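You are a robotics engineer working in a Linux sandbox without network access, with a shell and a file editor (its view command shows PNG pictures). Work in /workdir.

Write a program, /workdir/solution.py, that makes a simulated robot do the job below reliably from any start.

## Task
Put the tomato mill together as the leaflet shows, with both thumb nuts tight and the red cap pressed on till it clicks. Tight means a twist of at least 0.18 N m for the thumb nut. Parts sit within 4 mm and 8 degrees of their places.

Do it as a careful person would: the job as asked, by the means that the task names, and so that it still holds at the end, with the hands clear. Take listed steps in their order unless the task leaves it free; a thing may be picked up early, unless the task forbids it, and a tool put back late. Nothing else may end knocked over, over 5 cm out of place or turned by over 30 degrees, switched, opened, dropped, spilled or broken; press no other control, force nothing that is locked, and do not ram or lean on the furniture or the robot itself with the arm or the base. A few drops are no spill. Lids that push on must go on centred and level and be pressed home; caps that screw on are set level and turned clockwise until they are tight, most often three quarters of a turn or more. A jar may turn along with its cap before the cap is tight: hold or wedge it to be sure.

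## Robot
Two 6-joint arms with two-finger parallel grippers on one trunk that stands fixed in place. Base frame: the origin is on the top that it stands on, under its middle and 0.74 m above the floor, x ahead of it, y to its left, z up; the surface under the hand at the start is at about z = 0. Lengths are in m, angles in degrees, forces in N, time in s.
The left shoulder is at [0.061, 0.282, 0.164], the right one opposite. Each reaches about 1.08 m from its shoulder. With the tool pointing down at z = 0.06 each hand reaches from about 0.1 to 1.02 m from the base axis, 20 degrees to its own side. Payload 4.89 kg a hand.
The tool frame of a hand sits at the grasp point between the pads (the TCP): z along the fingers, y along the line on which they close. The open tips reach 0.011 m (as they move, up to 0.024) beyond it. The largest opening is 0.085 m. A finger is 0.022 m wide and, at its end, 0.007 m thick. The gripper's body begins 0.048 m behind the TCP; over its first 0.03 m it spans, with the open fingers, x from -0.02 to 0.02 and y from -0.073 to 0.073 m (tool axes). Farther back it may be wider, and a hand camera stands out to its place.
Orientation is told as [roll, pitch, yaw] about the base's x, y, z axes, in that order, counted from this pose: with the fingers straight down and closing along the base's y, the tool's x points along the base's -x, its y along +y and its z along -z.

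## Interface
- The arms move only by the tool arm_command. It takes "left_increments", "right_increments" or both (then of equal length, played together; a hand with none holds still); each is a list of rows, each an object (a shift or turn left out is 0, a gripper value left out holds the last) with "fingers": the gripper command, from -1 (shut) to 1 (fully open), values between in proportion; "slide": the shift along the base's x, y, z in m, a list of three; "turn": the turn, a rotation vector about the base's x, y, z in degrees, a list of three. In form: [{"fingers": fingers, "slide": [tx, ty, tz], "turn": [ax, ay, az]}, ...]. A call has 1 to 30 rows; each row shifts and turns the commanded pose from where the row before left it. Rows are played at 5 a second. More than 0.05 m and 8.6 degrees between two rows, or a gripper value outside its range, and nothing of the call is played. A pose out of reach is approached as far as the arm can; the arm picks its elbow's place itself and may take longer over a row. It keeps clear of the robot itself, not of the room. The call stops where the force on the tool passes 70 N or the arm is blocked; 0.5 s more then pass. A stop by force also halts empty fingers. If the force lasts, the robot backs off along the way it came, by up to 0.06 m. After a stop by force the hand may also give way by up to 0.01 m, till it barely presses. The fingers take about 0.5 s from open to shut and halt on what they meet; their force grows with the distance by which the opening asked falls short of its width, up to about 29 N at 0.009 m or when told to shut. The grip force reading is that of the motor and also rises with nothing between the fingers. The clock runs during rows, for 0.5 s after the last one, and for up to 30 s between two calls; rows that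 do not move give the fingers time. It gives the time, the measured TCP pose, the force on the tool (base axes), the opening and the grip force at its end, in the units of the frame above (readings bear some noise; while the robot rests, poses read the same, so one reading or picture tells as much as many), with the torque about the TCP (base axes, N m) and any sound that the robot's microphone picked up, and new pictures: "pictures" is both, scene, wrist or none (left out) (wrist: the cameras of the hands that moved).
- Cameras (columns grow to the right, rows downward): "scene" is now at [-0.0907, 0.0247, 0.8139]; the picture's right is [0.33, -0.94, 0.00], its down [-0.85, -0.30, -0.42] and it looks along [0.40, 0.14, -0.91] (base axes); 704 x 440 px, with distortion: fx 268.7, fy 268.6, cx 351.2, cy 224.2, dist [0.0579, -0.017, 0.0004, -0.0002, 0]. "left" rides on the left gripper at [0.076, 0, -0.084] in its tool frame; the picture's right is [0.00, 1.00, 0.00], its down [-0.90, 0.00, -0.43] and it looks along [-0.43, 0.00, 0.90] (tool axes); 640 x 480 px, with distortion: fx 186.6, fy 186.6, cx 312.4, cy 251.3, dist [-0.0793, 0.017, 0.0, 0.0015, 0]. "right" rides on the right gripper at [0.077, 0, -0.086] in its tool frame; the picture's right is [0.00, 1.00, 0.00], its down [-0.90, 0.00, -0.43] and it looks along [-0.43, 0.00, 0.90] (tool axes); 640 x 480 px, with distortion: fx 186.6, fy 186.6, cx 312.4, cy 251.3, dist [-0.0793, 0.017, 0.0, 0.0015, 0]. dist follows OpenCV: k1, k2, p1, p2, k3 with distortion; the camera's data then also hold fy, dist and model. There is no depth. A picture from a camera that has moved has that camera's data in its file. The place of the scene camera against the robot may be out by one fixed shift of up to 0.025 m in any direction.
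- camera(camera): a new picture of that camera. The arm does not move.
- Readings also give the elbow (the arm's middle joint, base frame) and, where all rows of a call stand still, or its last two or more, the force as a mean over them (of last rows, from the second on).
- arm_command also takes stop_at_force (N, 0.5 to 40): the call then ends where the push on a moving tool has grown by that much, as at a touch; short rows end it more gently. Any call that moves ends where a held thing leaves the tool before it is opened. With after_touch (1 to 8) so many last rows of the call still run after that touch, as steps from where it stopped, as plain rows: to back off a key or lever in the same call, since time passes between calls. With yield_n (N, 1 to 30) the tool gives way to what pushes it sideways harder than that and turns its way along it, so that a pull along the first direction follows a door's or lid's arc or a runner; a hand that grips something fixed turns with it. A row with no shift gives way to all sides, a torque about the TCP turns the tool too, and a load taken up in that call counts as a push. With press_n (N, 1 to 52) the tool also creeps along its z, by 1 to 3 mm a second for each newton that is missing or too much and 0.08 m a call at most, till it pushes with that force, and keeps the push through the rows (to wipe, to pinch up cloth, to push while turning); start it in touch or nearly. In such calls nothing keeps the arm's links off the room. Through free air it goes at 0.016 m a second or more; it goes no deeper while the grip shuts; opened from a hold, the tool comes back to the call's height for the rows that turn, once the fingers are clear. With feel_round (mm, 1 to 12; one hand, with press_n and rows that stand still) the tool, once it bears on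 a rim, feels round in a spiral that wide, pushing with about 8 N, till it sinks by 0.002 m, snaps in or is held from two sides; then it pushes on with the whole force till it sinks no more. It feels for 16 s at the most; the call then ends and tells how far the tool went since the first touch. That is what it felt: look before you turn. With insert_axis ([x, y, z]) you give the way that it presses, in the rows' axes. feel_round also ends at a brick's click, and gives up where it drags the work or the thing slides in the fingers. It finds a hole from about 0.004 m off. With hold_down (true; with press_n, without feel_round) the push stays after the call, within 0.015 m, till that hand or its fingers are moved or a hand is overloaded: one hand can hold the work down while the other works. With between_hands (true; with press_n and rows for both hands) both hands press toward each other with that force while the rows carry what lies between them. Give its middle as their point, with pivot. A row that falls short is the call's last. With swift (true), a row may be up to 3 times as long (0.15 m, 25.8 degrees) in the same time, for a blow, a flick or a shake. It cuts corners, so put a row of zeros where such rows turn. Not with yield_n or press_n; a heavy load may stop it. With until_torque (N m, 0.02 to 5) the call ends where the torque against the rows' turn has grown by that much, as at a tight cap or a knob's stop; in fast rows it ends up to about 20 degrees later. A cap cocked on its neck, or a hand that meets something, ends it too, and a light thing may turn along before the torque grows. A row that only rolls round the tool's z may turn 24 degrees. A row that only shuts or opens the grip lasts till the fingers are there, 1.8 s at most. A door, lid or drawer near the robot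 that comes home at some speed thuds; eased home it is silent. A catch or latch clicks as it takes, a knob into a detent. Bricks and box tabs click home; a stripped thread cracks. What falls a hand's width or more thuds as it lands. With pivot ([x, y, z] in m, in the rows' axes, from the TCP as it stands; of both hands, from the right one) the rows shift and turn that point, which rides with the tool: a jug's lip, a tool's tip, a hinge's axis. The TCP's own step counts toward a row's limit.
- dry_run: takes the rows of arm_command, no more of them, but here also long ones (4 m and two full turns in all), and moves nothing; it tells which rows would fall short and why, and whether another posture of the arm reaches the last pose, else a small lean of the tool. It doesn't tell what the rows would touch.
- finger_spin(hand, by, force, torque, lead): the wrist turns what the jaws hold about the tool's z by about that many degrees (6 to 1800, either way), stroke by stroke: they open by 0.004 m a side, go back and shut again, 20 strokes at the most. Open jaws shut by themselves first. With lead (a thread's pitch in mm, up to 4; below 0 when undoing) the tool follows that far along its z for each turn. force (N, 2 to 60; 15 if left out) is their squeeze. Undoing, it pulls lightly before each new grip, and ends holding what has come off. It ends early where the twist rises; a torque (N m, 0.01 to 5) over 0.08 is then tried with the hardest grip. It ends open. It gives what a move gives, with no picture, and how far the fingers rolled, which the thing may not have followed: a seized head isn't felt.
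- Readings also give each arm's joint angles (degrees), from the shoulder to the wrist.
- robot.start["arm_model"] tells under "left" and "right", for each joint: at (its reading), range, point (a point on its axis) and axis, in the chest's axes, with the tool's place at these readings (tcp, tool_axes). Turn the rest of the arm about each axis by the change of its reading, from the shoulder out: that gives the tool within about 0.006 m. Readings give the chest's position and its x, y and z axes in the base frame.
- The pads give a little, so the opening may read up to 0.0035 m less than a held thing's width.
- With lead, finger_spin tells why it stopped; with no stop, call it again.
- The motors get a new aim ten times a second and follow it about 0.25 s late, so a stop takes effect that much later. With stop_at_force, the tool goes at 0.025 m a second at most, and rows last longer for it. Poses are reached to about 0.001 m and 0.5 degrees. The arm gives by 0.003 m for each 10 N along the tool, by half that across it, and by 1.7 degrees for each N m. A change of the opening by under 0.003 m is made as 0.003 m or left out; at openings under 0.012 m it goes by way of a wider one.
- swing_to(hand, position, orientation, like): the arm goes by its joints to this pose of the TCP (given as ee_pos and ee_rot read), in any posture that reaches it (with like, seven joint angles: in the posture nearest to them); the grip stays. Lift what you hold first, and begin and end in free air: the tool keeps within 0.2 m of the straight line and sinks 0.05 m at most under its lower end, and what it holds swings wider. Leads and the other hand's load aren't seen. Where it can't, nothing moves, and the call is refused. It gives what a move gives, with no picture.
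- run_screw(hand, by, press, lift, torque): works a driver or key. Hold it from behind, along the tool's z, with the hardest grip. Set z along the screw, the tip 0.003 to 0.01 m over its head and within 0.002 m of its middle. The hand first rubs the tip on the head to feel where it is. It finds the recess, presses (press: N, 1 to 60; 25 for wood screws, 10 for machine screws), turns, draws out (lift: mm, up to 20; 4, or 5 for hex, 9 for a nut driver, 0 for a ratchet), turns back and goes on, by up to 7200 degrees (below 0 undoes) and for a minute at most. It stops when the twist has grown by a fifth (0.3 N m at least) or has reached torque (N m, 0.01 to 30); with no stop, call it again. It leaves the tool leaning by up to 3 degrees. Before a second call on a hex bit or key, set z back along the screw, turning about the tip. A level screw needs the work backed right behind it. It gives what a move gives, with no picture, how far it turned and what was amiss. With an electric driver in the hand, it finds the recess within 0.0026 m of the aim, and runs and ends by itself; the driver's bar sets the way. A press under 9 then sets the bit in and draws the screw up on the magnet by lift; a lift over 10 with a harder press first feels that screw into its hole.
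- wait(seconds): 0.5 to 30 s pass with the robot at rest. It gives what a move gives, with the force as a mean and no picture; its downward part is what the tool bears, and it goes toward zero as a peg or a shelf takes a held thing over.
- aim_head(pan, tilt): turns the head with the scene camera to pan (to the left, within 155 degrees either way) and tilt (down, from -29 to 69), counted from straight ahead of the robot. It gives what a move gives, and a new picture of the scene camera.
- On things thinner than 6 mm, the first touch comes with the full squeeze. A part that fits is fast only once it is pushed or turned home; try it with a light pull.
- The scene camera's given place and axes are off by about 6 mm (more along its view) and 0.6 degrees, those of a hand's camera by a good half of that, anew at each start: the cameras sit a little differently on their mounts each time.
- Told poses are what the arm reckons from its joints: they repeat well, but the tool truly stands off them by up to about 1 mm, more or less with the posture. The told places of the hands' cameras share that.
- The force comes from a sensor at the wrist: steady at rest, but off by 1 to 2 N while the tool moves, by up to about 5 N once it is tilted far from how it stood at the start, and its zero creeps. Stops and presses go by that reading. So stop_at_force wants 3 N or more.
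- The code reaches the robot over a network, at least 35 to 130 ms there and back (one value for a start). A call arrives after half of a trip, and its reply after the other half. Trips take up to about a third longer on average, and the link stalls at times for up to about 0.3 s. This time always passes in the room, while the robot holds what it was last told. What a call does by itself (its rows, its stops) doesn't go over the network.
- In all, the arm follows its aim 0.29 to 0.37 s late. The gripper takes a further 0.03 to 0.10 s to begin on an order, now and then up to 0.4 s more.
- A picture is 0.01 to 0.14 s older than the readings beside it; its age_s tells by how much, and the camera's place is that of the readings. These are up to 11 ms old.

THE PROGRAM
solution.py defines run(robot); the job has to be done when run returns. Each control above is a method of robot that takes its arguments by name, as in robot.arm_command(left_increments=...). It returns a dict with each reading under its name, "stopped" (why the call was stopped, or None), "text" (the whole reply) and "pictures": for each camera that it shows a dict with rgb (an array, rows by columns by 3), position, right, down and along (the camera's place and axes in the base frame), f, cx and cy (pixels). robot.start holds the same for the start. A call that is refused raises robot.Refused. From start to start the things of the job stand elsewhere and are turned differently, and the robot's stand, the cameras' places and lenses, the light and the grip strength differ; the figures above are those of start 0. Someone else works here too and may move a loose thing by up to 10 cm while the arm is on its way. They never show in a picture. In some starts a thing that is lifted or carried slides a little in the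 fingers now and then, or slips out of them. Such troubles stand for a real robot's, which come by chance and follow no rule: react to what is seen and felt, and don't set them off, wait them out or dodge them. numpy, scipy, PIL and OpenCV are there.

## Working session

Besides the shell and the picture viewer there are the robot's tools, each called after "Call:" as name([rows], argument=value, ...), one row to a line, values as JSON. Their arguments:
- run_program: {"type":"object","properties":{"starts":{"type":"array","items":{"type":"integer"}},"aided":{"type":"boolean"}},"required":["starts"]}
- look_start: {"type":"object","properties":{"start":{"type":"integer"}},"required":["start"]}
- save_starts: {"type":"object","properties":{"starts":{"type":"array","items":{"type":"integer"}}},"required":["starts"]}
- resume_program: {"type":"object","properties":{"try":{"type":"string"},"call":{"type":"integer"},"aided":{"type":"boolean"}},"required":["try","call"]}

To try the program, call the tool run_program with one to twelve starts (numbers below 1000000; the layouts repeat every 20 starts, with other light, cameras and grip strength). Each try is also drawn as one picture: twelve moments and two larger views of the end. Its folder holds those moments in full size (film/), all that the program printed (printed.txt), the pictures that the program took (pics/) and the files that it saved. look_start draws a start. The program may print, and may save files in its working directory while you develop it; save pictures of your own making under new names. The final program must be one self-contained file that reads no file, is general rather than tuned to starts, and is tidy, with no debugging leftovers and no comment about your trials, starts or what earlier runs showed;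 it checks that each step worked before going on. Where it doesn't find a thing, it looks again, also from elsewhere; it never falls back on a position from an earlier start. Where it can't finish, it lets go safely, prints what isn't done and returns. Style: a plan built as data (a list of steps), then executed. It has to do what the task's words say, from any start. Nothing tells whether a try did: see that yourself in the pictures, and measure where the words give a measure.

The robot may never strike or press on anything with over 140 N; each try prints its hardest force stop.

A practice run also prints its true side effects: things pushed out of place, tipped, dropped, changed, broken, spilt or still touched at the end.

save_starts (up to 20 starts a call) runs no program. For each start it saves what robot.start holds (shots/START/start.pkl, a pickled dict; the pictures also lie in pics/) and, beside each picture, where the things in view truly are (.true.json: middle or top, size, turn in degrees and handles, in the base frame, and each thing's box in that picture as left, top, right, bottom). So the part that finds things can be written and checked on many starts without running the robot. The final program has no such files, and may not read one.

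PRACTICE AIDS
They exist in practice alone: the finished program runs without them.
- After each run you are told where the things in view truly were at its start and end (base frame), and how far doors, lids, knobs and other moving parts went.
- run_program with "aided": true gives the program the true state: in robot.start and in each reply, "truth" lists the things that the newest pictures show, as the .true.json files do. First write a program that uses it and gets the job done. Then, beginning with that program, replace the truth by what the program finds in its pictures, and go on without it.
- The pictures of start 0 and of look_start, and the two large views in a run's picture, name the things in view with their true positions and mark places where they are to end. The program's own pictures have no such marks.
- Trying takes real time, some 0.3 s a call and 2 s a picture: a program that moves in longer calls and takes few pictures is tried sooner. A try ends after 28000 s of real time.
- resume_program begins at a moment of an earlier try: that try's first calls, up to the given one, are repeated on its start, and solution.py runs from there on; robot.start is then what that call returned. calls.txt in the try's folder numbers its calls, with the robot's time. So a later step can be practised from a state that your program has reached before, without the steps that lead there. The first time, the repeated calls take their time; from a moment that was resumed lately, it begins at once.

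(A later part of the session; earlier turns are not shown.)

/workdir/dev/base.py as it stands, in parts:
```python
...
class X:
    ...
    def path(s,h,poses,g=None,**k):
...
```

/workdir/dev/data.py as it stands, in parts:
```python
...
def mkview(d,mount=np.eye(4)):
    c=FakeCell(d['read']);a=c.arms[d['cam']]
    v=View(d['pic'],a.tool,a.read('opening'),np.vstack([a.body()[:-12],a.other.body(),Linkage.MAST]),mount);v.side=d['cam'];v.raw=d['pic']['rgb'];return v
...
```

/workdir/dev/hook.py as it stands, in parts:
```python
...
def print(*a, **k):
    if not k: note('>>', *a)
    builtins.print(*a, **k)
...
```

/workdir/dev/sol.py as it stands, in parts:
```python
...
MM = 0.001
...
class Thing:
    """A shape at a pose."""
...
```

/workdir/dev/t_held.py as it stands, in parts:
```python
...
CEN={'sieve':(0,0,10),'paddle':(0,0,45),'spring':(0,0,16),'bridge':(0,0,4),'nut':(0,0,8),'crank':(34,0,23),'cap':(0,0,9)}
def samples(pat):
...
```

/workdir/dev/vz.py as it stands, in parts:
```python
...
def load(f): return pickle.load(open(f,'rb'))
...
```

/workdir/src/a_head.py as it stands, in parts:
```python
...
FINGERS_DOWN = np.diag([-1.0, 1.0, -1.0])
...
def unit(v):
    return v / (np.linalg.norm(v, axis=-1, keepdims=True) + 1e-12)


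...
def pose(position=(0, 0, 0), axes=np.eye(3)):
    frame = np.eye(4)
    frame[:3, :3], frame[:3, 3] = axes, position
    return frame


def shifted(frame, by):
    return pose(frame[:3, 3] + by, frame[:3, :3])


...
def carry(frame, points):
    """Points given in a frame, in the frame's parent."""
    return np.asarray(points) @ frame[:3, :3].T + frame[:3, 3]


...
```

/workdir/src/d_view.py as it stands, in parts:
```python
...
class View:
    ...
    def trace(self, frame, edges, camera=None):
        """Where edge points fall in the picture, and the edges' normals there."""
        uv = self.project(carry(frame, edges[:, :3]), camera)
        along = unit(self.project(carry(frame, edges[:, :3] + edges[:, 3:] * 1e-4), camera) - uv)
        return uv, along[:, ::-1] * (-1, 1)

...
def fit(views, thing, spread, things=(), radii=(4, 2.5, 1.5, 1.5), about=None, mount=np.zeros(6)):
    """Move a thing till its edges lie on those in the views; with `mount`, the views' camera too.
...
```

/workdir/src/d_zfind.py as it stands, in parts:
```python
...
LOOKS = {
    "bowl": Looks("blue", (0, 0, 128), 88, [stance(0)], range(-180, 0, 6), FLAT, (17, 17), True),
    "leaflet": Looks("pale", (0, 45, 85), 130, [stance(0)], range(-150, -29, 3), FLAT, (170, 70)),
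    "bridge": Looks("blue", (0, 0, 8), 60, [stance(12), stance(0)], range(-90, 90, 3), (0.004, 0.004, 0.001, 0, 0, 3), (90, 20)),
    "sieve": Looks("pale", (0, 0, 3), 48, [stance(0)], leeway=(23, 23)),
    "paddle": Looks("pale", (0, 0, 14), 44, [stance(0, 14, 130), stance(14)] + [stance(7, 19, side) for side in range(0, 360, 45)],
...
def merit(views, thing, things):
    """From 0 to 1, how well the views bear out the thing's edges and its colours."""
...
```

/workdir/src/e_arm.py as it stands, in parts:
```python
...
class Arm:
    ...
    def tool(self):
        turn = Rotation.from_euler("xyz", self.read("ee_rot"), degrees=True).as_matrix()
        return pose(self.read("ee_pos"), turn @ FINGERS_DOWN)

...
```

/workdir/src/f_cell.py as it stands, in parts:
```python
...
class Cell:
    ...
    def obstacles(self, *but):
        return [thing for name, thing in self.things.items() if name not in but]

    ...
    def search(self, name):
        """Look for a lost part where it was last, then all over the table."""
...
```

```bash
cd /workdir; cat dev/hook.py dev/mk.sh dev/build.sh dev/t_plan.py dev/data.py; ls runs
```

```text
# ---- development only
import pickle, time, os, glob, sys
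np.set_printoptions(precision=2, suppress=True, linewidth=200)
_N = dict(calls=0, pics=0)
import builtins
def note(*a):
    with open('trace.txt', 'a') as f: builtins.print(*a, file=f)
def print(*a, **k):
    if not k: note('>>', *a)
    builtins.print(*a, **k)
_call, _look = Cell.call, Arm.look
def _state(cell):
    return dict(things={n: (t.kind, t.frame.copy(), t.merit) for n, t in cell.things.items()}, fitted=list(cell.fitted),
                arms={s: dict(aim=a.aim, mount=a.mount, parked=a.parked, load=(a.load.kind, a.load.frame) if a.load else None, grasp=a.grasp and (vars(a.grasp.grip), a.grasp.turn, a.grasp.lean, a.grasp.tool, a.grasp.above)) for s, a in cell.arms.items()})
def _restore(cell, st):
    cell.things = {n: Thing(k, f) for n, (k, f, m) in st['things'].items()}; cell.fitted = st['fitted']
    for s, a in cell.arms.items():
        d = st['arms'][s]; a.aim, a.mount, a.parked = d['aim'], d['mount'], d['parked']; a.load = Thing(*d['load']) if d['load'] else None; a.grasp = d['grasp'] and Grasp(Grip(**d['grasp'][0]), *d['grasp'][1:], a)
def call(self, name, **k):
    pickle.dump(_state(self), open('st%04d.pkl' % _N['calls'], 'wb'))
    r = _call(self, name, **k); _N['calls'] += 1; self.last = r
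    if 'left_ee_pos' in r:
        for sd, a in self.arms.items():
            if sd + '_increments' in k or k.get('hand') == sd:
                rows = k.get(sd + '_increments', []); T = a.tool
                print(_N['calls'], '%.1f' % r['clock'], sd[0], len(rows), 'd', np.sum([x.get('slide', [0, 0, 0]) for x in rows], 0) * 1000, np.sum([x.get('turn', [0, 0, 0]) for x in rows], 0), 'at', T[:3, 3] * 1000, r[sd + '_ee_rot'], 'F', r[sd + '_wrist_force'], 'M', r[sd + '_moment'], 'op %.1f' % (r[sd + '_opening'] * 1000), {x: y for x, y in k.items() if 'incr' not in x}, file=open('log.txt', 'a'))
    if r['stopped'] or 'out of reach' in r['text'] or 'heard' in r or name not in ('arm_command', 'camera') or 'press_n' in k:
        lines = [l for l in r['text'].split('\n') if not l.startswith(('left_', 'right_', 'chest', 'head p', 'clock', 'picture', 'left joints', 'right joints'))]
        note('   [%d t=%.0f] %s' % (_N['calls'], self.reply['clock'], ' / '.join(lines).replace('the force on the tool changed by as much as was asked','touch').split('; the commanded')[0][:300]))
    return r
def look(self):
    v = _look(self); r = self.cell.last
    pickle.dump(dict(pic=r['pictures'][self.side], cam=self.side, read={k: x for k, x in self.cell.reply.items() if k not in ('pictures', 'truth')},
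                     truth=r.get('truth'), state=_state(self.cell)), open('s%04d.pkl' % _N['calls'], 'wb'))
    return v
Cell.call, Arm.look = call, look
def _trace(owner, name, after=None):
    f = getattr(owner, name) if not isinstance(owner, dict) else owner[name]
    def g(*a, **k):
        r = f(*a, **k)
        note('[%d] %s' % (_N['calls'], after(r, *a)))
        return r
    setattr(owner, name, g) if not isinstance(owner, dict) else owner.__setitem__(name, g)
def _d(f): return '%s yaw %.2f tilt %.1f' % (f[:3, 3] * 1000, yaw_of(f), tilt_of(f))
_trace(Cell, 'recheck', lambda r, c, v, n: 'recheck %s %s m%.2f' % (n, _d(r.frame), r.merit))
_trace(Cell, 'survey', lambda r, c: 'survey cpu %.0f ' % time.process_time() + '; '.join('%s %s m%.2f' % (n, np.round(t.frame[:3, 3] * 1000), t.merit) for n, t in c.things.items()))
_trace(globals(), 'choose_grasp', lambda g, c, s: 'grasp %s %s %s turn %d lean %d cost %.1f' % (s.name, g.arm.side, g.grip.at, g.turn, g.lean, g.cost))
_trace(globals(), 'pick', lambda a, c, s: 'picked %s opening %.1f t=%.0f held %s' % (s.name, a.read('opening') * 1000, c.reply['clock'], _d(pose(axes=FINGERS_DOWN) @ a.load.frame)))
_trace(globals(), 'measure', lambda h, c, a, s, v: 'measure held %s m%.2f | bowl %s m%.2f%s' % (_d(pose(axes=FINGERS_DOWN) @ a.load.frame), v[-1].load.merit, _d(c.things['bowl'].frame), c.things['bowl'].merit, ' | onto ' + _d(inverse(c.things['bowl'].frame) @ c.things[s.onto].frame) if s.onto else ''))
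_trace(globals(), 'let_down', lambda r, a, h: 'let_down %s off %s' % (r, (a.tool - h)[:3, 3] * 1000))
_trace(globals(), 'inspect', lambda r, c, v, s, h: 'inspect %s dz %.1f %s m%.2f bowl m%.2f t=%.0f' % (s.name, r, _d(inverse(c.things['bowl'].frame) @ c.things[s.name].frame), c.things[s.name].merit, c.things['bowl'].merit, c.reply['clock']))
_trace(Cell, 'search', lambda r, c, n: 'search %s %s m%.2f' % (n, _d(c.things[n].frame), c.things[n].merit))
_trace(globals(), 'set_down', lambda r, c, a, s: 'set_down %s %s' % (s.name, _d(c.things[s.name].frame)))
def resume(robot, folder, n):
    cell = Cell.__new__(Cell)
    st0 = pickle.load(open('/workdir/shots/0/start.pkl', 'rb'))
    robot.start = {**st0, **robot.start} if 'arm_model' not in robot.start else robot.start
    cell.__init__(robot); _restore(cell, pickle.load(open('/workdir/runs/%s/st%04d.pkl' % (folder, n), 'rb'))); _N['calls'] = n
    return cell
#!/bin/bash
# dev build: sources + hooks (+ optional extra file)
cd /workdir && dev/build.sh && cat dev/sol.py dev/hook.py $1 > solution.py && python3 -c "import ast;ast.parse(open('solution.py').read())"
#!/bin/bash
cd /workdir && cat src/[a-z]_*.py > ${1:-dev/sol.py}
from data import *
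for n in range(20):
    c=layout(n);out=[];t0=time.time();c.arms['right'].parked=True
    for step in PLAN:
        if step.name not in c.things: out.append(step.name+':?');continue
        th=c.things[step.name]
        try:
            g=choose_grasp(c,step);ok=seatable(c,step,th,[g])
            out.append('%s:%s%d%s%s'%(step.kind[:3],g.arm.side[0],g.lean,'' if g.grip is GRIPS[step.kind][0] else '*','' if ok else ' RELAY')+('(%.1f)'%g.cost if g.cost>3 else ''))
            g.arm.parked=False;g.arm.other.parked=True
        except Trouble as e: out.append(step.name+' NONE')
        c.things[step.name]=Thing(step.kind,c.things['bowl'].frame@pose(np.array(step.seat)*MM))
    print(n,'%.1fs'%(time.time()-t0),' '.join(out))
import os;os.environ['OMP_NUM_THREADS']='1'
import sys,time;sys.path.insert(0,'/workdir/dev')
from vz import *
from sol import *
import sol
NAMES={'sieve plate':'sieve','mill paddle':'paddle','coil spring':'spring','mill bridge':'bridge','mill crank':'crank','thumb nut':'nut','crank cap':'cap','mill bowl':'bowl','paddle holder':'paddle holder','bridge holder':'bridge holder','leaflet':'leaflet'}
START=load('/workdir/shots/0/start.pkl')
class FakeCell:
    def __init__(s,read):
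        s.reply={**START,**read};s.arms={h:Arm(s,h) for h in('left','right')}
def mkview(d,mount=np.eye(4)):
    c=FakeCell(d['read']);a=c.arms[d['cam']]
    v=View(d['pic'],a.tool,a.read('opening'),np.vstack([a.body()[:-12],a.other.body(),Linkage.MAST]),mount);v.side=d['cam'];v.raw=d['pic']['rgb'];return v
def truth_thing(t):
    k=NAMES[t['name']];c=np.array(t['centre'],float);R=spin(UP,t['yaw']);c[2]=0
    if k=='leaflet': c-=R[:,1]*0.093
    if k=='bridge holder': R=spin(UP,t['yaw']+90)
    if k=='bridge': c[2]=0.012
    if k=='crank': c-=R[:,0]*0.034
    th=Thing(k,pose(c,R));th.t=t;return th
def run_data(run):
    ds=[load(f) for f in sorted(glob.glob(f'/workdir/runs/{run}/s0*.pkl'))]
    T={}
    for d in ds:
        for t in d['truth'] or []: T[(t['name'],tuple(np.round(t['centre'],2)))]=t
    return [mkview(d) for d in ds if d['cam']!='scene'],[truth_thing(t) for t in T.values()]
def show(v,th,things=(),size=320,margin=12,extra=()):
    e=v.outline(th,things);al=v.project(carry(th.frame,th.shape.cloud))
    al=np.clip(al,0,(640,480));lo=al.min(0)-margin;hi=al.max(0)+margin;c=(lo+hi)/2;k=size/max(hi-lo)
    M=np.array([[-k,0,size/2+k*c[0]],[0,-k,size/2+k*c[1]]])
    im=cv2.warpAffine(np.clip(v.rgb[...,::-1]*190,0,255).astype(np.uint8),M,(size,size),flags=cv2.INTER_CUBIC)
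    for t,col in [(th,(0,255,0))]+[(x,(255,0,255)) for x in extra]:
        e=v.outline(t,[o for o in [*things,th,*extra] if o is not t])
        if len(e):
            for u in (v.project(carry(t.frame,e[:,:3]))@M[:,:2].T+M[:,2]): cv2.circle(im,(int(u[0]*16),int(u[1]*16)),14,col,-1,cv2.LINE_AA,4)
    return im
RUNS=['009_start33']+[os.path.basename(p) for p in sorted(glob.glob('/workdir/runs/010_*'))]
def calib(vs,bowl):
    for radii in((10,7,5,3),(3,2,1.5,1.5)):
        bowl,m=fit(vs,bowl,[.02,.02,0,0,0,5],radii=radii,mount=[.005,.005,.005,.6,.6,.6])
        for v in vs: v.set_mount(inverse(v.told)@v.frame@m)
    return bowl,inverse(vs[0].told)@vs[0].frame
def prepared(run):
    f=f'/workdir/runs/{run}/prep.pkl'
    vs,T=run_data(run);B=[t for t in T if t.kind=='bowl'][0]
    for h in('left','right'):
        w=[v for v in vs if v.side==h];b,m=calib(w[-3:],B)
        for v in w: v.set_mount(m)
    return vs,T
class Rob:
    class Refused(Exception): pass
    def __init__(s): s.start=START
def layout(n):
    T={}
    files=glob.glob(f'/workdir/shots/{n}/pics/*.true.json')
    ts=[t for f in files for t in (lambda d:d if isinstance(d,list) else d.get('things',d))(json.load(open(f)))]
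    for f in glob.glob(f'/workdir/runs/010_start{n+20}/s0*.pkl'): ts=ts+(load(f)['truth'] or [])
    for t in ts: T[(t['name'],tuple(np.round(t['centre'],2)))]=t
    things={}
    for t in T.values():
        th=truth_thing(t);name=th.kind
        if name=='nut': name='second nut' if 'first nut' in things else 'first nut'
        if name=='paddle':
            R=spin(UP,t['yaw'])@stance(0,t['tilt'],130)[:3,:3];th.frame=pose(np.array(t['centre'])-R[:,2]*.045,R)
        things[name]=th
    c=Cell(Rob());c.things=things;return c
def state_cell(f):
    d=load(f);st=d.get('state',d);c=Cell(Rob())
    if 'read' in d: c.reply={**START,**d['read']}
    c.things={n:Thing(k,fr) for n,(k,fr,m) in st['things'].items()};c.fitted=st['fitted']
    for s,a in c.arms.items():
        e=st['arms'][s];a.aim,a.mount,a.parked=e['aim'],e['mount'],e['parked'];a.load=Thing(*e['load']) if e['load'] else None;a.grasp=e.get('grasp') and Grasp(Grip(**e['grasp'][0]),*e['grasp'][1:],a)
    return c,d
002_start1
003_start12
004_start12
005_start12
006_start14
007_start17
008_start2
009_start33
010_start20
010_start27
010_start29
010_start31
010_start34
010_start35
010_start36
010_start39
011_start21
012_start2
013_start21
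014_start2
015_start2
016_start2
017_start21
018_start21
019_start21
020_start21
021_start21
022_start21
023_start40
023_start41
023_start42
023_start43
023_start44
023_start45
023_start46
023_start47
023_start48
023_start49
023_start50
023_start51
024_start45
```

View /workdir/start0/pics/000_scene.png

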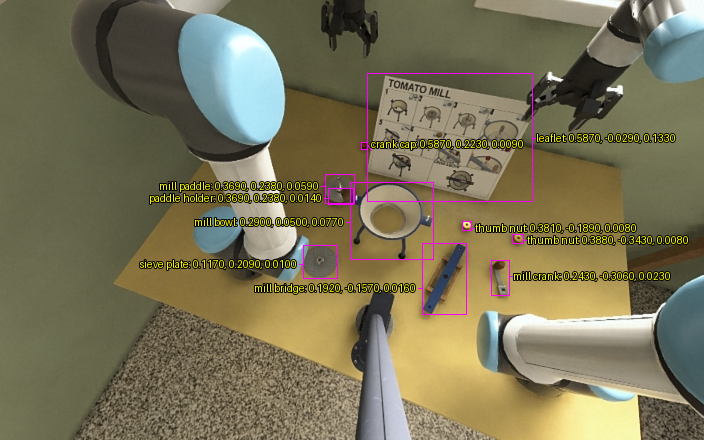

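```bash
cd /workdir; for d in runs/023_*; do echo "== $d"; grep -v '^\[' $d/printed.txt | grep -v '^   \[' | cut -c1-120 | uniq -c | tail -8; done; ls runs/023_start41 | grep -v '^s' 
```

```text
== runs/023_start40
      1 The mill is put together.
== runs/023_start41
      6 bridge: the right arm has no clear way
      1 Not done: bridge
== runs/023_start42
      2 second nut: the bowl is not where it was
      4 second nut: the second nut does not come tight
      1 Not done: second nut
== runs/023_start43
      1 first nut: the first nut is not between the fingers
      4 second nut: the bowl is not where it was
      2 second nut: the second nut does not come tight
      1 Not done: second nut
== runs/023_start44
      1 bridge: it slipped out of the fingers
      2 second nut: the bowl is not where it was
      3 second nut: the second nut does not come tight
      1 cap: the cap does not go home
      1 The mill is put together.
== runs/023_start45
      1 sieve: the sieve is not between the fingers
      5 sieve: the fingers met something at the sieve
      1 Not done: sieve
== runs/023_start46
      6 second nut: the second nut does not come tight
      1 Not done: second nut
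== runs/023_start47
      1 bridge: the bridge does not go home
      2 second nut: the bowl is not where it was
      4 second nut: the second nut does not come tight
      1 Not done: second nut
== runs/023_start48
      1 sieve: the sieve is not between the fingers
      6 paddle: the right arm has no clear way
      1 Not done: paddle
== runs/023_start49
      6 bridge: the left arm has no clear way
      1 Not done: bridge
== runs/023_start50
      1 The mill is put together.
== runs/023_start51
      2 second nut: the bowl is not where it was
      6 cap: the fingers met something at the cap
      1 Not done: cap
calls.txt
film
film.png
log.txt
pics
printed.txt
```

```bash
cd /workdir; cat dev/t_ins.py dev/t_truth.py; cd dev; python3 t_ins.py 023 2>&1 | tail -70
```

```text
import re,sys,glob
for run in sorted(glob.glob('/workdir/runs/%s_*'%sys.argv[1])):
    f=run+'/trace.txt'
    try: L=open(f).read().split('\n')
    except: L=open(run+'/printed.txt').read().split('\n')
    log={int(l.split()[0]):l for l in open(run+'/log.txt')}
    out=[];name=None;ev=[]
    for l in L:
        m=re.match(r'\[(\d+)\] picked (\w+)',l)
        if m: name=m[2][:3]
        if ' measure ' in l: ev=[]
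        m=re.match(r'   \[(\d+) t=\d+\] (.*)',l)
        if m:
            z=re.search(r'at \[ *\S+ +\S+ +(\S+?) *\]',log.get(int(m[1]),''))
            ev.append(('t' if 'touch' in m[2] and 'went' not in m[2] else 'F' if 'went' in m[2] else 'p',float(z[1]) if z else 0))
        m=re.match(r'\[(\d+)\] let_down (\w+) off \[ *(\S+) +(\S+) +(\S+?) *\]',l)
        if m:
            zend=ev[-1][1] if ev else 0
            z=re.search(r'at \[ *\S+ +\S+ +(\S+?) *\]',log.get(int(m[1]),''));home=float(z[1])-float(m[5])
            out.append('%s:%s%s'%(name,','.join('%s%.0f'%(k,h-home) for k,h in ev),'' if m[2]=='True' else ' NO'))
    print(run[-2:],' | '.join(out))
from data import *
run=sys.argv[1];lo,hi=int(sys.argv[2]),int(sys.argv[3]);names=sys.argv[4:]
for f in sorted(glob.glob(f'/workdir/runs/{run}/s0*.pkl')):
    n=int(f[-8:-4])
    if lo<=n<=hi:
        d=load(f);print(n,'; '.join('%s %s y%.0f t%.0f'%(NAMES[t['name']],np.round(np.array(t['centre'])*1000).astype(int),t['yaw'],t.get('tilt',0)) for t in d['truth'] or [] if NAMES[t['name']] in names))
40 sie:t0 | pad:t-1 | spr:t-1 | bri:t-0 | fir:t-0 | sec:t9,p3,t1 | cra:t-0 | cap:t0
41 sie:t1 | pad:t-1 | spr:t-1
42 sie:t0 | pad:t12,p4,t0 | spr:t44,p30,t-2 | bri:t13,p13,t13,F13,t13,F13,t13 NO | bri:t13,p13,t13,F13,t13,F12,t0 | fir:t1 | sec:t10,p10,t1
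43 sie:t0 | pad:t-0 | spr:t46,p46,t46,F-0 | bri:t13,p13,t13,F12,t0 | fir:t-0 | sec:t10,p1
44 sie:t-0 | pad:t-0 | spr:t-1 | bri:t13,p13,t12,F-0 | fir:t1 | sec:t10,p2,t2,F2,t2,F1 | cra:t1 | cap:t13,p13,t13,F5,t5,F5,t5 NO | cap:t13,p13,t13,F4,t4,F4,t4 NO | cap:t11,p8,t7,F4,t4,F4,t4 NO | cap:t6,p-1
45 
46 sie:t0 | pad:t-1 | spr:t44,p44,t44,F-2 | bri:t13,p13,t13,F13,t0 | fir:t0 | sec:t1
47 sie:t0 | pad:t-1 | spr:t45,p45,t45,F46,t45,F45,t45 NO | spr:t45,p45,t44,F-2 | bri:t12,p12,t12,F12,t12,F13,t13 NO | bri:t12,p12,t12,F13,t13,F13,t12 NO | bri:t13,p13,t13,F13,t13,F12,t12 NO | bri:t13,p13,t13,F12,t-0 | fir:t1 | sec:t1
48 sie:t0
49 sie:t0 | pad:t0 | spr:t-1
50 sie:t-0 | pad:t-1 | spr:t-1 | bri:t0 | fir:t0 | sec:t2,p2,t2,F-0 | cra:t0 | cap:t0
51 sie:t0 | pad:t-1 | spr:t-0 | bri:t13,p13,t12,F-1 | fir:t0 | sec:t0 | cra:t1
```

```bash
cd /workdir; for s in 40 42 44 46 50 51; do echo "== $s"; grep -i 'rolled' runs/023_start$s/printed.txt | cut -c1-230 | head -12; done; grep -h 'finger_force' /dev/null; cat dev/t_held.py
```

```text
== 40
   [129 t=311] fingers rolled: 800.0 / strokes: 6
   [134 t=368] fingers rolled: 800.0 / strokes: 6
   [139 t=420] fingers rolled: 533.0 / strokes: 6 / stopped: the twist at the wrist rose to the torque asked for
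   [143 t=435] fingers rolled: 16.0 / strokes: 2 / stopped: the twist at the wrist rose to the torque asked for
   [168 t=518] fingers rolled: 800.0 / strokes: 6
   [172 t=574] fingers rolled: 800.0 / strokes: 6
   [176 t=626] fingers rolled: 573.0 / strokes: 6 / stopped: the twist at the wrist rose to the torque asked for
   [181 t=643] fingers rolled: 17.0 / strokes: 2 / stopped: the twist at the wrist rose to the torque asked for
== 42
   [146 t=330] fingers rolled: 800.0 / strokes: 6
   [150 t=386] fingers rolled: 800.0 / strokes: 6
   [155 t=437] fingers rolled: 563.0 / strokes: 6 / stopped: the twist at the wrist rose to the torque asked for
   [159 t=452] fingers rolled: 0.0 / strokes: 2 / stopped: the twist at the wrist rose to the torque asked for
   [182 t=531] fingers rolled: 800.0 / strokes: 6
   [189 t=592] fingers rolled: 800.0 / strokes: 6
   [197 t=648] fingers rolled: 532.0 / strokes: 6 / stopped: the twist at the wrist rose to the torque asked for
   [201 t=663] fingers rolled: 9.0 / strokes: 2 / stopped: the twist at the wrist rose to the torque asked for
   [205 t=678] fingers rolled: 0.0 / strokes: 2 / stopped: the twist at the wrist rose to the torque asked for
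   [209 t=694] fingers rolled: 19.0 / strokes: 2 / stopped: the twist at the wrist rose to the torque asked for
   [213 t=708] fingers rolled: 19.0 / strokes: 2 / stopped: the twist at the wrist rose to the torque asked for
   [217 t=723] fingers rolled: 18.0 / strokes: 2 / stopped: the twist at the wrist rose to the torque asked for
== 44
   [152 t=367] fingers rolled: 800.0 / strokes: 6
   [156 t=423] fingers rolled: 800.0 / strokes: 6
   [160 t=475] fingers rolled: 570.0 / strokes: 6 / stopped: the twist at the wrist rose to the torque asked for
   [164 t=491] fingers rolled: 8.0 / strokes: 2 / stopped: the twist at the wrist rose to the torque asked for
   [188 t=582] fingers rolled: 800.0 / strokes: 6
   [195 t=642] fingers rolled: 800.0 / strokes: 6
   [203 t=701] fingers rolled: 557.0 / strokes: 6 / stopped: the twist at the wrist rose to the torque asked for
   [207 t=716] fingers rolled: 8.0 / strokes: 2 / stopped: the twist at the wrist rose to the torque asked for
   [211 t=732] fingers rolled: 19.0 / strokes: 2 / stopped: the twist at the wrist rose to the torque asked for
   [216 t=749] fingers rolled: 20.0 / strokes: 2 / stopped: the twist at the wrist rose to the torque asked for
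   [221 t=765] fingers rolled: 20.0 / strokes: 2 / stopped: the twist at the wrist rose to the torque asked for
   [225 t=782] fingers rolled: 21.0 / strokes: 2 / stopped: the twist at the wrist rose to the torque asked for
== 46
   [135 t=341] fingers rolled: 800.0 / strokes: 6
   [139 t=397] fingers rolled: 800.0 / strokes: 6
   [145 t=453] fingers rolled: 592.0 / strokes: 6 / stopped: the twist at the wrist rose to the torque asked for
   [149 t=468] fingers rolled: 8.0 / strokes: 2 / stopped: the twist at the wrist rose to the torque asked for
   [169 t=545] fingers rolled: 800.0 / strokes: 6
   [175 t=603] fingers rolled: 800.0 / strokes: 6
   [180 t=655] fingers rolled: 542.0 / strokes: 6 / stopped: the twist at the wrist rose to the torque asked for
   [185 t=671] fingers rolled: 14.0 / strokes: 2 / stopped: the twist at the wrist rose to the torque asked for
   [189 t=687] fingers rolled: 16.0 / strokes: 2 / stopped: the twist at the wrist rose to the torque asked for
   [193 t=702] fingers rolled: 16.0 / strokes: 2 / stopped: the twist at the wrist rose to the torque asked for
   [198 t=719] fingers rolled: 20.0 / strokes: 2 / stopped: the twist at the wrist rose to the torque asked for
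   [204 t=737] fingers rolled: 14.0 / strokes: 2 / stopped: the twist at the wrist rose to the torque asked for
== 50
   [132 t=314] fingers rolled: 800.0 / strokes: 6
   [137 t=372] fingers rolled: 800.0 / strokes: 6
   [143 t=426] fingers rolled: 530.0 / strokes: 6 / stopped: the twist at the wrist rose to the torque asked for
   [147 t=444] fingers rolled: 30.0 / strokes: 2
   [171 t=535] fingers rolled: 800.0 / strokes: 6
   [175 t=592] fingers rolled: 800.0 / strokes: 6
   [179 t=646] fingers rolled: 562.0 / strokes: 6 / stopped: the twist at the wrist rose to the torque asked for
   [183 t=656] fingers rolled: 30.0 / strokes: 1
== 51
   [140 t=340] fingers rolled: 800.0 / strokes: 6
   [144 t=396] fingers rolled: 800.0 / strokes: 6
   [149 t=449] fingers rolled: 572.0 / strokes: 6 / stopped: the twist at the wrist rose to the torque asked for
   [153 t=458] fingers rolled: 30.0 / strokes: 1
   [174 t=536] fingers rolled: 800.0 / strokes: 6
   [181 t=596] fingers rolled: 800.0 / strokes: 6
   [188 t=650] fingers rolled: 533.0 / strokes: 6 / stopped: the twist at the wrist rose to the torque asked for
   [192 t=665] fingers rolled: 1.0 / strokes: 2 / stopped: the twist at the wrist rose to the torque asked for
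   [198 t=680] fingers rolled: 1.0 / strokes: 2 / stopped: the twist at the wrist rose to the torque asked for
   [203 t=695] fingers rolled: 1.0 / strokes: 2 / stopped: the twist at the wrist rose to the torque asked for
   [207 t=712] fingers rolled: 30.0 / strokes: 2
from data import *
np.set_printoptions(precision=1,suppress=True,linewidth=200,sign=' ')
CEN={'sieve':(0,0,10),'paddle':(0,0,45),'spring':(0,0,16),'bridge':(0,0,4),'nut':(0,0,8),'crank':(34,0,23),'cap':(0,0,9)}
def samples(pat):
  for run in sorted(glob.glob('/workdir/runs/%s*'%pat)):
    for f in sorted(glob.glob(run+'/s0*.pkl')):
        d=load(f);st=d['state'];a=st['arms'][d['cam']]
        if not a['load'] or not d['truth']: continue
        c,d=state_cell(f);arm=c.arms[d['cam']];k=arm.load.kind
        est=carry(arm.tool@arm.load.frame,np.array(CEN[k])*MM)
        ts=[t for t in d['truth'] if NAMES[t['name']]==k]
        if not ts: continue
        t=min(ts,key=lambda t:np.linalg.norm(t['centre']-est))
        yield run,f,c,d,arm,k,t,est
if __name__=='__main__':
  last=None
  for run,f,c,d,arm,k,t,est in samples(sys.argv[1]):
        e=(np.array(t['centre'])-est)@(arm.tool@pose(axes=FINGERS_DOWN))[:3,:3]*1000
        key=(run,k,str(arm.grasp.tool[:3,3]))
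        if key!=last: print('\n',run[-2:],k[:3],d['cam'][0],f[-7:-4],end=' ');last=key
        print(e,'t%.0f'%t.get('tilt',0),end=' ')
```

```bash
cd /workdir; cp dev/sol.py /tmp/sol_old.py; cat > /tmp/parts.py <<'E'
PARTS=None
E
dev/build.sh; cd dev; python3 t_held.py 023 2>&1 | cut -c1-200 | tail -75
```

```text
 40 sie r 049 [ 1.   0.6 -0.2] t0 [ 1.  -0.9 -1.3] t0 
 40 pad r 066 [ 0.4  0.4  2.1] t1 [ 0.1  0.   2.2] t0 
 40 spr r 083 [ 1.   0.1  0.1] t0 [ 1.7 -0.4 -0.2] t0 
 40 bri r 101 [ 0.1 -0.  -0.2] t0 [ 1.1  0.3 -0.4] t0 
 40 nut r 117 [ 0.7  0.5 -0.1] t0 [ 0.9  0.  -0.6] t0 
 40 nut r 153 [ 0.4  0.2  0.3] t0 [ 0.4  0.3 -0.6] t0 
 40 cra l 198 [-0.5  0.1  0.1] t0 [-0.2  0.5  0.3] t0 
 40 cap l 216 [ 0.4  0.1  0.2] t0 [ 0.1  0.4 -0.1] t0 
 41 sie r 049 [-0.1  0.  -0.5] t0 [-0.7 -0.3 -0.5] t0 
 41 pad r 066 [-0.6  0.5  1.8] t0 [-0.2  0.7  1.2] t0 
 41 spr r 083 [-0.3 -0.5  0.7] t0 [-0.9  0.8  0. ] t0 
 42 sie l 043 [-0.4  0.6 -0.3] t0 [ 0.   1.  -0.2] t0 
 42 pad l 061 [-0.3 -0.3  1.9] t0 [ 0.5  0.   0.2] t0 
 42 spr l 081 [ 0.4 -0.3  1. ] t0 [-1.7  1.   0.8] t0 
 42 bri l 098 [ 0.3  0.4 -0.4] t0 [ 0.   0.6 -0.8] t0 [ 0.7  1.1  0.4] t0 [-0.1  0.3 -0.2] t0 
 42 nut l 135 [ 0.4 -0.2  0.2] t0 [ 0.1  0.8 -0.8] t0 
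 42 nut l 168 [-0.2  0.5  0.4] t0 [ 0.3  0.4 -0.3] t0 
 43 sie r 048 [-0.1  0.6 -0.7] t0 [-0.3  0.2 -0.8] t0 
 43 pad r 065 [-0.9  0.7  0.9] t1 [-0.8 -0.1  0.6] t1 
 43 spr r 083 [ 0.1  0.6 -0.1] t1 [ 1.1 -0.3 -0.2] t1 
 43 bri r 104 [-0.   0.4  0.1] t0 [-0.3  0.8 -0.3] t0 
 43 nut r 140 [-0.3 -0.1  0.5] t0 [-0.6  0.8  0.1] t0 
 43 nut l 182 [ 0.4 -0.5 -0.2] t1 [ 0.6  0.1 -0.9] t1 
 44 sie r 048 [ 1.  -0.  -0.9] t0 [-0.   0.4 -1. ] t0 
 44 pad l 071 [ 0.3  0.4  1.8] t0 [-0.1  0.3  1.5] t0 
 44 spr l 088 [ 1.2  0.6 -0.4] t0 [ 0.4  0.9  0.2] t0 
 44 bri l 121 [-0.  -0.  -0.1] t0 [ 0.9  0.1  0.4] t0 
 44 nut l 142 [ 0.2  0.  -0.7] t0 [-0.   0.5  0.2] t0 
 44 nut l 173 [-0.2  0.2  0.5] t0 [-0.3  0.6 -1.8] t0 
 44 cra l 371 [-0.8 -0.3  0.3] t0 [ 0.1  0.2 -0.2] t0 
 44 cap l 389 [ 3.6  0.5 -5.6] t1 [ 2.2  0.  -5.2] t1 [ 3.   1.2 -5. ] t2 [ 1.9  1.2 -4.8] t2 [ 2.4  0.4 -4.2] t2 [ 2.   1.3 -3.9] t2 
 44 cap l 452 [-0.2  0.4  0.5] t0 [-0.4  0.8  0.2] t0 
 46 sie r 048 [ 0.6  1.   0.2] t0 [-0.2 -0.4 -1.1] t0 
 46 pad r 065 [-0.5 -0.6  1.3] t0 [-0.4 -0.1  1.1] t0 
 46 spr r 084 [ 0.2 -0.6 -0.4] t0 [ 0. -0.  1.] t0 
 46 bri r 103 [ 0.3 -0.8 -0.1] t0 [ 0.4  0.4  0.2] t0 
 46 nut r 124 [ 0.1  0.4 -0.5] t0 [ 0.8  0.5 -0.3] t0 
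 46 nut r 157 [ 0.6  0.8 -0.1] t0 [ 0.3  0.8 -0.6] t0 
 47 sie l 042 [-1.2  0.8 -0.5] t0 [-0.7  0.5 -0.8] t0 
 47 pad l 061 [-1.5  0.7  1.4] t0 [ 0.2  0.4  0.8] t0 
 47 spr l 078 [-0.1  0.1 -0.4] t0 [-0.9  1.4 -0.3] t0 [-0.7  1.   0.7] t3 [ 0.4  1.   0.9] t3 
 47 bri l 112 [-0.1  0.3 -0.1] t1 [ 0.2  1.   0.3] t0 [-0.1  0.8  0.1] t0 [-0.4  0.9 -0.1] t0 [ 0.1  0.9  0.6] t0 [-0.4  0.8  0.1] t0 
 47 bri l 172 [ 0.2  0.4 -0.5] t0 [-1.   1.2  0.3] t0 
 47 nut l 193 [-0.2  0.4  0.1] t0 [ 0.3  0.5 -1.2] t0 
 47 nut l 232 [-0.2 -0.  -0.1] t0 [ 0.   0.6 -0.4] t0 
 48 sie r 063 [ 1.  -0.4 -0.2] t0 [ 0.2  0.3 -0.1] t0 
 49 sie r 049 [ 0.4  0.1 -1.1] t0 [ 0.6  0.2 -1. ] t0 
 49 pad l 072 [-0.  -0.4 -1. ] t0 [ 0.9 -0.  -0. ] t0 
 49 spr l 089 [ 0.4 -0.4 -0.6] t0 [-0.   0.1  0.5] t0 
 50 sie l 043 [ 0.   0.4 -0.9] t0 [ 0.7  0.3 -0.6] t0 
 50 pad l 060 [ 0.8 -0.2  2.2] t1 [ 0.8  0.8  0.7] t1 
 50 spr r 085 [ 0.7 -0.   0.2] t0 [ 0.6  0.1  0.2] t0 
 50 bri r 102 [-0.  -0.3 -0. ] t0 [ 0.5 -0.2 -0.7] t0 
 50 nut r 120 [-0.   0.   0.4] t0 [ 0.3  0.8 -0.5] t0 
 50 nut r 157 [ 1.2  0.2  0.1] t0 [ 1.  -0.1  0.1] t0 
 50 cra l 199 [-0.2 -0.3  0.5] t0 [-0.1  0.6 -0.3] t0 
 50 cap l 216 [ 0.1 -0.   0.2] t0 [ 0.4 -0.2  0.4] t0 
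 51 sie r 047 [-0.1  0.1 -0.5] t0 [-0.7 -0.3 -0.2] t0 
 51 pad l 069 [-0.2  0.4  1.3] t0 [ 0.3  1.1  0.9] t1 
 51 spr l 087 [-0.4  0.3 -0.1] t1 [-1.4  0.9  0.2] t1 
 51 bri l 106 [-1.   0.6 -0.2] t1 [-0.8  0.9  0.5] t1 
 51 nut l 128 [-0.7  0.9  0.5] t0 [-0.4  1.1 -1.1] t0 
 51 nut l 162 [-0.2  0.4  0.5] t0 [-0.8  1.3  0.7] t0 
 51 cra l 218 [-0.2 -0.3  0.3] t1 [ 0.1  0.  -0.6] t0 
```

```bash
cd /workdir/dev; cat > t_slide.py <<'E'
import re,sys,glob,numpy as np,os,collections
D=collections.defaultdict(list)
for run in sorted(glob.glob('/workdir/runs/%s_*'%sys.argv[1])):
    f=run+'/trace.txt' if os.path.exists(run+'/trace.txt') else run+'/printed.txt'
    for l in open(f):
        m=re.search(r'picked (.*) opening.* held \[(.*?)\] yaw (\S+) tilt (\S+)',l)
        if m: k=m[1].split()[-1];p=np.array(m[2].split(),float);y=float(m[3])
        m=re.search(r'measure held \[(.*?)\] yaw (\S+) tilt (\S+) m(\S+)',l)
        if m: D[k].append((run[-2:],*(np.array(m[1].split(),float)-p),(float(m[2])-y+180)%360-180,float(m[4])))
for k,v in D.items():
    a=np.array([x[1:] for x in v]);print(k,len(a),'mean',a.mean(0).round(2),'sd',a.std(0).round(2),'min',a.min(0).round(2),'max',a.max(0).round(2))
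    for x in v:
        if np.linalg.norm(x[1:4])>1.8: print('    ',x[0],np.round(x[1:],2))
E
python3 t_slide.py 023
```

```text
sieve 22 mean [-0.19 -0.1   0.26  0.    0.75] sd [0.51 0.32 0.41 0.   0.07] min [-1.   -0.62 -0.9   0.    0.64] max [0.92 0.53 0.9  0.   0.92]
paddle 20 mean [-0.22 -0.35  0.4  -0.41  0.6 ] sd [0.59 0.48 0.58 0.93 0.07] min [-0.91 -1.15 -1.3  -2.38  0.5 ] max [1.12 0.66 1.34 0.97 0.78]
spring 22 mean [ 0.4  -0.32 -0.31  0.    0.63] sd [0.83 0.52 0.39 0.   0.09] min [-1.45 -1.1  -1.05  0.    0.42] max [1.7  0.76 0.37 0.   0.8 ]
     42 [ 1.65 -0.78 -0.3   0.    0.65]
     42 [ 1.46 -1.1  -0.73  0.    0.49]
     47 [-1.45 -1.1  -0.96  0.    0.42]
bridge 24 mean [ 0.02 -0.26 -0.24 -0.07  0.78] sd [0.34 0.35 0.2  0.29 0.03] min [-0.48 -0.77 -0.63 -0.98  0.7 ] max [0.74 0.5  0.16 0.3  0.84]
nut 32 mean [-0.03 -0.38  0.52  0.    0.54] sd [0.53 0.27 0.3  0.   0.06] min [-1.72 -0.93  0.11  0.    0.44] max [0.93 0.03 1.31 0.   0.68]
     44 [-1.72 -0.92  0.3   0.    0.58]
crank 8 mean [-0.04 -0.45  0.48 -0.17  0.59] sd [0.29 0.3  0.48 0.37 0.1 ] min [-0.53 -0.96 -0.2  -0.75  0.49] max [0.25 0.15 1.21 0.5  0.77]
cap 12 mean [ 0.8  -0.49 -0.5   0.    0.45] sd [0.5  0.48 0.52 0.   0.08] min [ 0.1  -1.03 -1.47  0.    0.31] max [1.68 0.34 0.23 0.   0.61]
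     44 [ 1.28 -1.03 -0.76  0.    0.53]
     44 [ 1.07 -0.99 -1.09  0.    0.44]
     44 [ 1.68 -0.93 -1.31  0.    0.56]
     44 [ 1.51 -0.86 -1.47  0.    0.39]
```

```bash
cd /workdir/dev; cat > t_loose.py <<'E'
from t_held import *
import collections
D=collections.defaultdict(list)
for run,f,c,d,arm,k,t,est in samples(sys.argv[1]):
    v=mkview(d,arm.mount);obs=c.obstacles()
    grip=v.tool@pose(carry(arm.load.frame,np.multiply(arm.grasp.grip.at,MM)))
    turnable=len(LOOKS[k].yaws)>1
    th=Thing(k,v.tool@arm.load.frame)
    tight=fit([v],th,(0.002,0.001,0.0007,0,1.5*(k=='paddle'),2*turnable),obs,about=grip)[0];mt=merit([v],tight,obs)
    los=unit((th.middle-v.eye)@v.tool[:3,:3]*(1,0,1))@v.tool[:3,:3].T
    res=[]
    for s in (-7,0,7):
        x=fit([v],Thing(k,shifted(tight.frame,los*s*MM)),(0.004,0.001,0.004,0,1.5*(k=='paddle'),2*turnable),obs,about=grip,radii=(2.5,1.5,1.5,1.5))[0];res.append((merit([v],x,obs),x))
    ml,loose=max(res,key=lambda r:r[0])
    E=lambda th:(np.array(t['centre'])-carry(th.frame,np.array(CEN[k])*MM))@(arm.tool@pose(axes=FINGERS_DOWN))[:3,:3]*1000
    sl=(loose.middle-tight.middle)@los*1000
    D[k].append((sl,ml-mt,*E(loose)))
    if abs(sl)>3: print(run[-2:],k,f[-7:-4],'slide %.1f m %.2f->%.2f'%(sl,mt,ml),E(tight),E(loose))
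np.set_printoptions(precision=2)
for k,v in D.items():
    a=np.array(v);print(k,len(a),a.mean(0),a.std(0))
E
python3 t_loose.py 023
```

```text
40 spring 083 slide 9.8 m 0.62->0.63 [ 1.3 -0.4  0.1] [-4.2  0.1  8.2]
40 spring 085 slide 3.2 m 0.67->0.67 [ 1.2 -0.7 -0. ] [-0.8 -0.3  2.5]
40 nut 117 slide 3.8 m 0.52->0.52 [ 0.6  0.5 -0.2] [-1.8  0.6  2.7]
40 cap 216 slide 3.6 m 0.36->0.43 [-0.3  0.2 -0.1] [-2.1  0.7  3.1]
43 spring 083 slide 4.3 m 0.70->0.70 [ 0.4  0.2 -0.2] [-2.7  0.6  2.9]
43 spring 085 slide 3.5 m 0.73->0.74 [ 1.3 -0.5 -0.4] [-1.2 -0.1  2.2]
44 spring 088 slide 6.6 m 0.58->0.64 [ 0.1  1.2 -0.3] [-3.1  1.1  5.5]
44 spring 090 slide -5.3 m 0.49->0.58 [ 0.2  1.2  0.4] [ 2.7  1.6 -4.4]
44 cap 391 slide 6.2 m 0.43->0.50 [ 2.3  1.2 -4.8] [-1.2  0.7  0.3]
44 cap 404 slide 4.3 m 0.53->0.60 [ 2.6  1.2 -4.8] [ 0.3  0.5 -1.2]
44 cap 419 slide 3.6 m 0.56->0.60 [ 1.8  0.4 -4. ] [-0.2 -0.1 -1. ]
47 spring 080 slide 6.4 m 0.62->0.64 [-0.4  1.5 -0.1] [-3.5  1.4  5.6]
47 spring 092 slide 7.2 m 0.65->0.67 [-0.1  1.2  1. ] [-4.5  0.8  6.8]
47 spring 094 slide 7.9 m 0.40->0.58 [ 1.1  1.1  1. ] [-4.2  0.4  7.1]
49 spring 089 slide 3.2 m 0.60->0.64 [ 0.2 -0.3 -0.6] [-1.6 -0.3  2.2]
51 spring 087 slide 3.8 m 0.62->0.63 [-2.1  0.4 -0.2] [-4.   0.1  3. ]
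sieve 22 [-0.03 -0.    0.28  0.29 -0.8 ] [ 0.05  0.    0.58  0.45  0.3 ]
paddle 20 [-0.14  0.    0.05  0.39  0.76] [ 0.46  0.01  0.47  0.42  0.69]
spring 22 [ 2.79  0.03 -1.78  0.44  2.59] [ 3.27  0.04  1.68  0.53  2.71]
bridge 24 [ 0.03  0.   -0.01  0.53  0.08] [ 0.05  0.    0.46  0.47  0.27]
nut 32 [-0.42  0.01  0.45  0.6  -0.86] [ 1.56  0.01  1.    0.4   1.28]
crank 8 [-0.32 -0.   -0.03  0.22 -0.57] [ 0.56  0.01  0.5   0.26  0.64]
cap 12 [ 2.75  0.03 -0.44  0.55  0.19] [ 1.53  0.02  1.02  0.46  1.98]
```

```bash
cd /workdir/dev; for s in 50 51 44 40; do echo == $s; python3 t_truth.py 023_start$s 100 400 bowl | awk '{k=$2$3$4$5$6$7; if(k!=p) print; p=k}' | head -12; done; grep -n 'finger_spin' ../runs/023_start50/log.txt | cut -c1-260; grep -h "op 2[0-9]" ../runs/023_start50/log.txt | head -3 | cut -c1-200
```

```text
== 50
102 bowl [290 -50  77] y-90 t0
145 bowl [290 -51  77] y-90 t0
173 bowl [290 -50  77] y-90 t0
== 51
106 bowl [343 148  77] y-92 t0
200 bowl [342 148  77] y-92 t0
205 bowl [342 149  77] y-92 t0
210 bowl [342 149  77] y-91 t0
242 
244 bowl [342 149  77] y-91 t0
255 
257 bowl [342 149  77] y-91 t0
268 
270 bowl [342 149  77] y-91 t0
281 
283 bowl [342 149  77] y-91 t0
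== 44
108 bowl [290  50  77] y-90 t0
162 bowl [290  49  77] y-90 t0
197 bowl [290  50  77] y-90 t0
223 bowl [289  50  77] y-90 t0
245 bowl [289  51  77] y-90 t0
249 bowl [288  51  77] y-89 t0
294 bowl [287  51  77] y-89 t0
298 bowl [287  52  77] y-89 t0
311 bowl [286  52  77] y-89 t0
360 bowl [286  53  77] y-89 t0
365 
371 bowl [286  53  77] y-89 t0
== 40
101 bowl [290  50  77] y-90 t0
141 bowl [289  49  77] y-90 t0
178 bowl [289  50  77] y-90 t0
40 99.3 l 1 d [0. 0. 0.] [0. 0. 0.] at [110.6 139.1  29.4] [0.0, 0.0, -44.9] F [0.2, -0.1, 0.1] M [-0.03, 0.04, 0.0] op 20.5 {}
41 100.6 l 3 d [ 0.  0. 40.] [0. 0. 0.] at [110.4 139.4  69.5] [0.0, 0.0, -44.9] F [0.2, 0.0, -1.9] M [0.0, 0.04, -0.01] op 20.5 {}
42 103.9 l 12 d [ 202.84 -164.32  139.89] [ 0.    0.   -0.28] at [313.3 -24.9 209.3] [0.0, 0.0, -44.9] F [-0.4, 0.0, -1.7] M [0.0, -0.03, 0.0] op 20.5 {}
```

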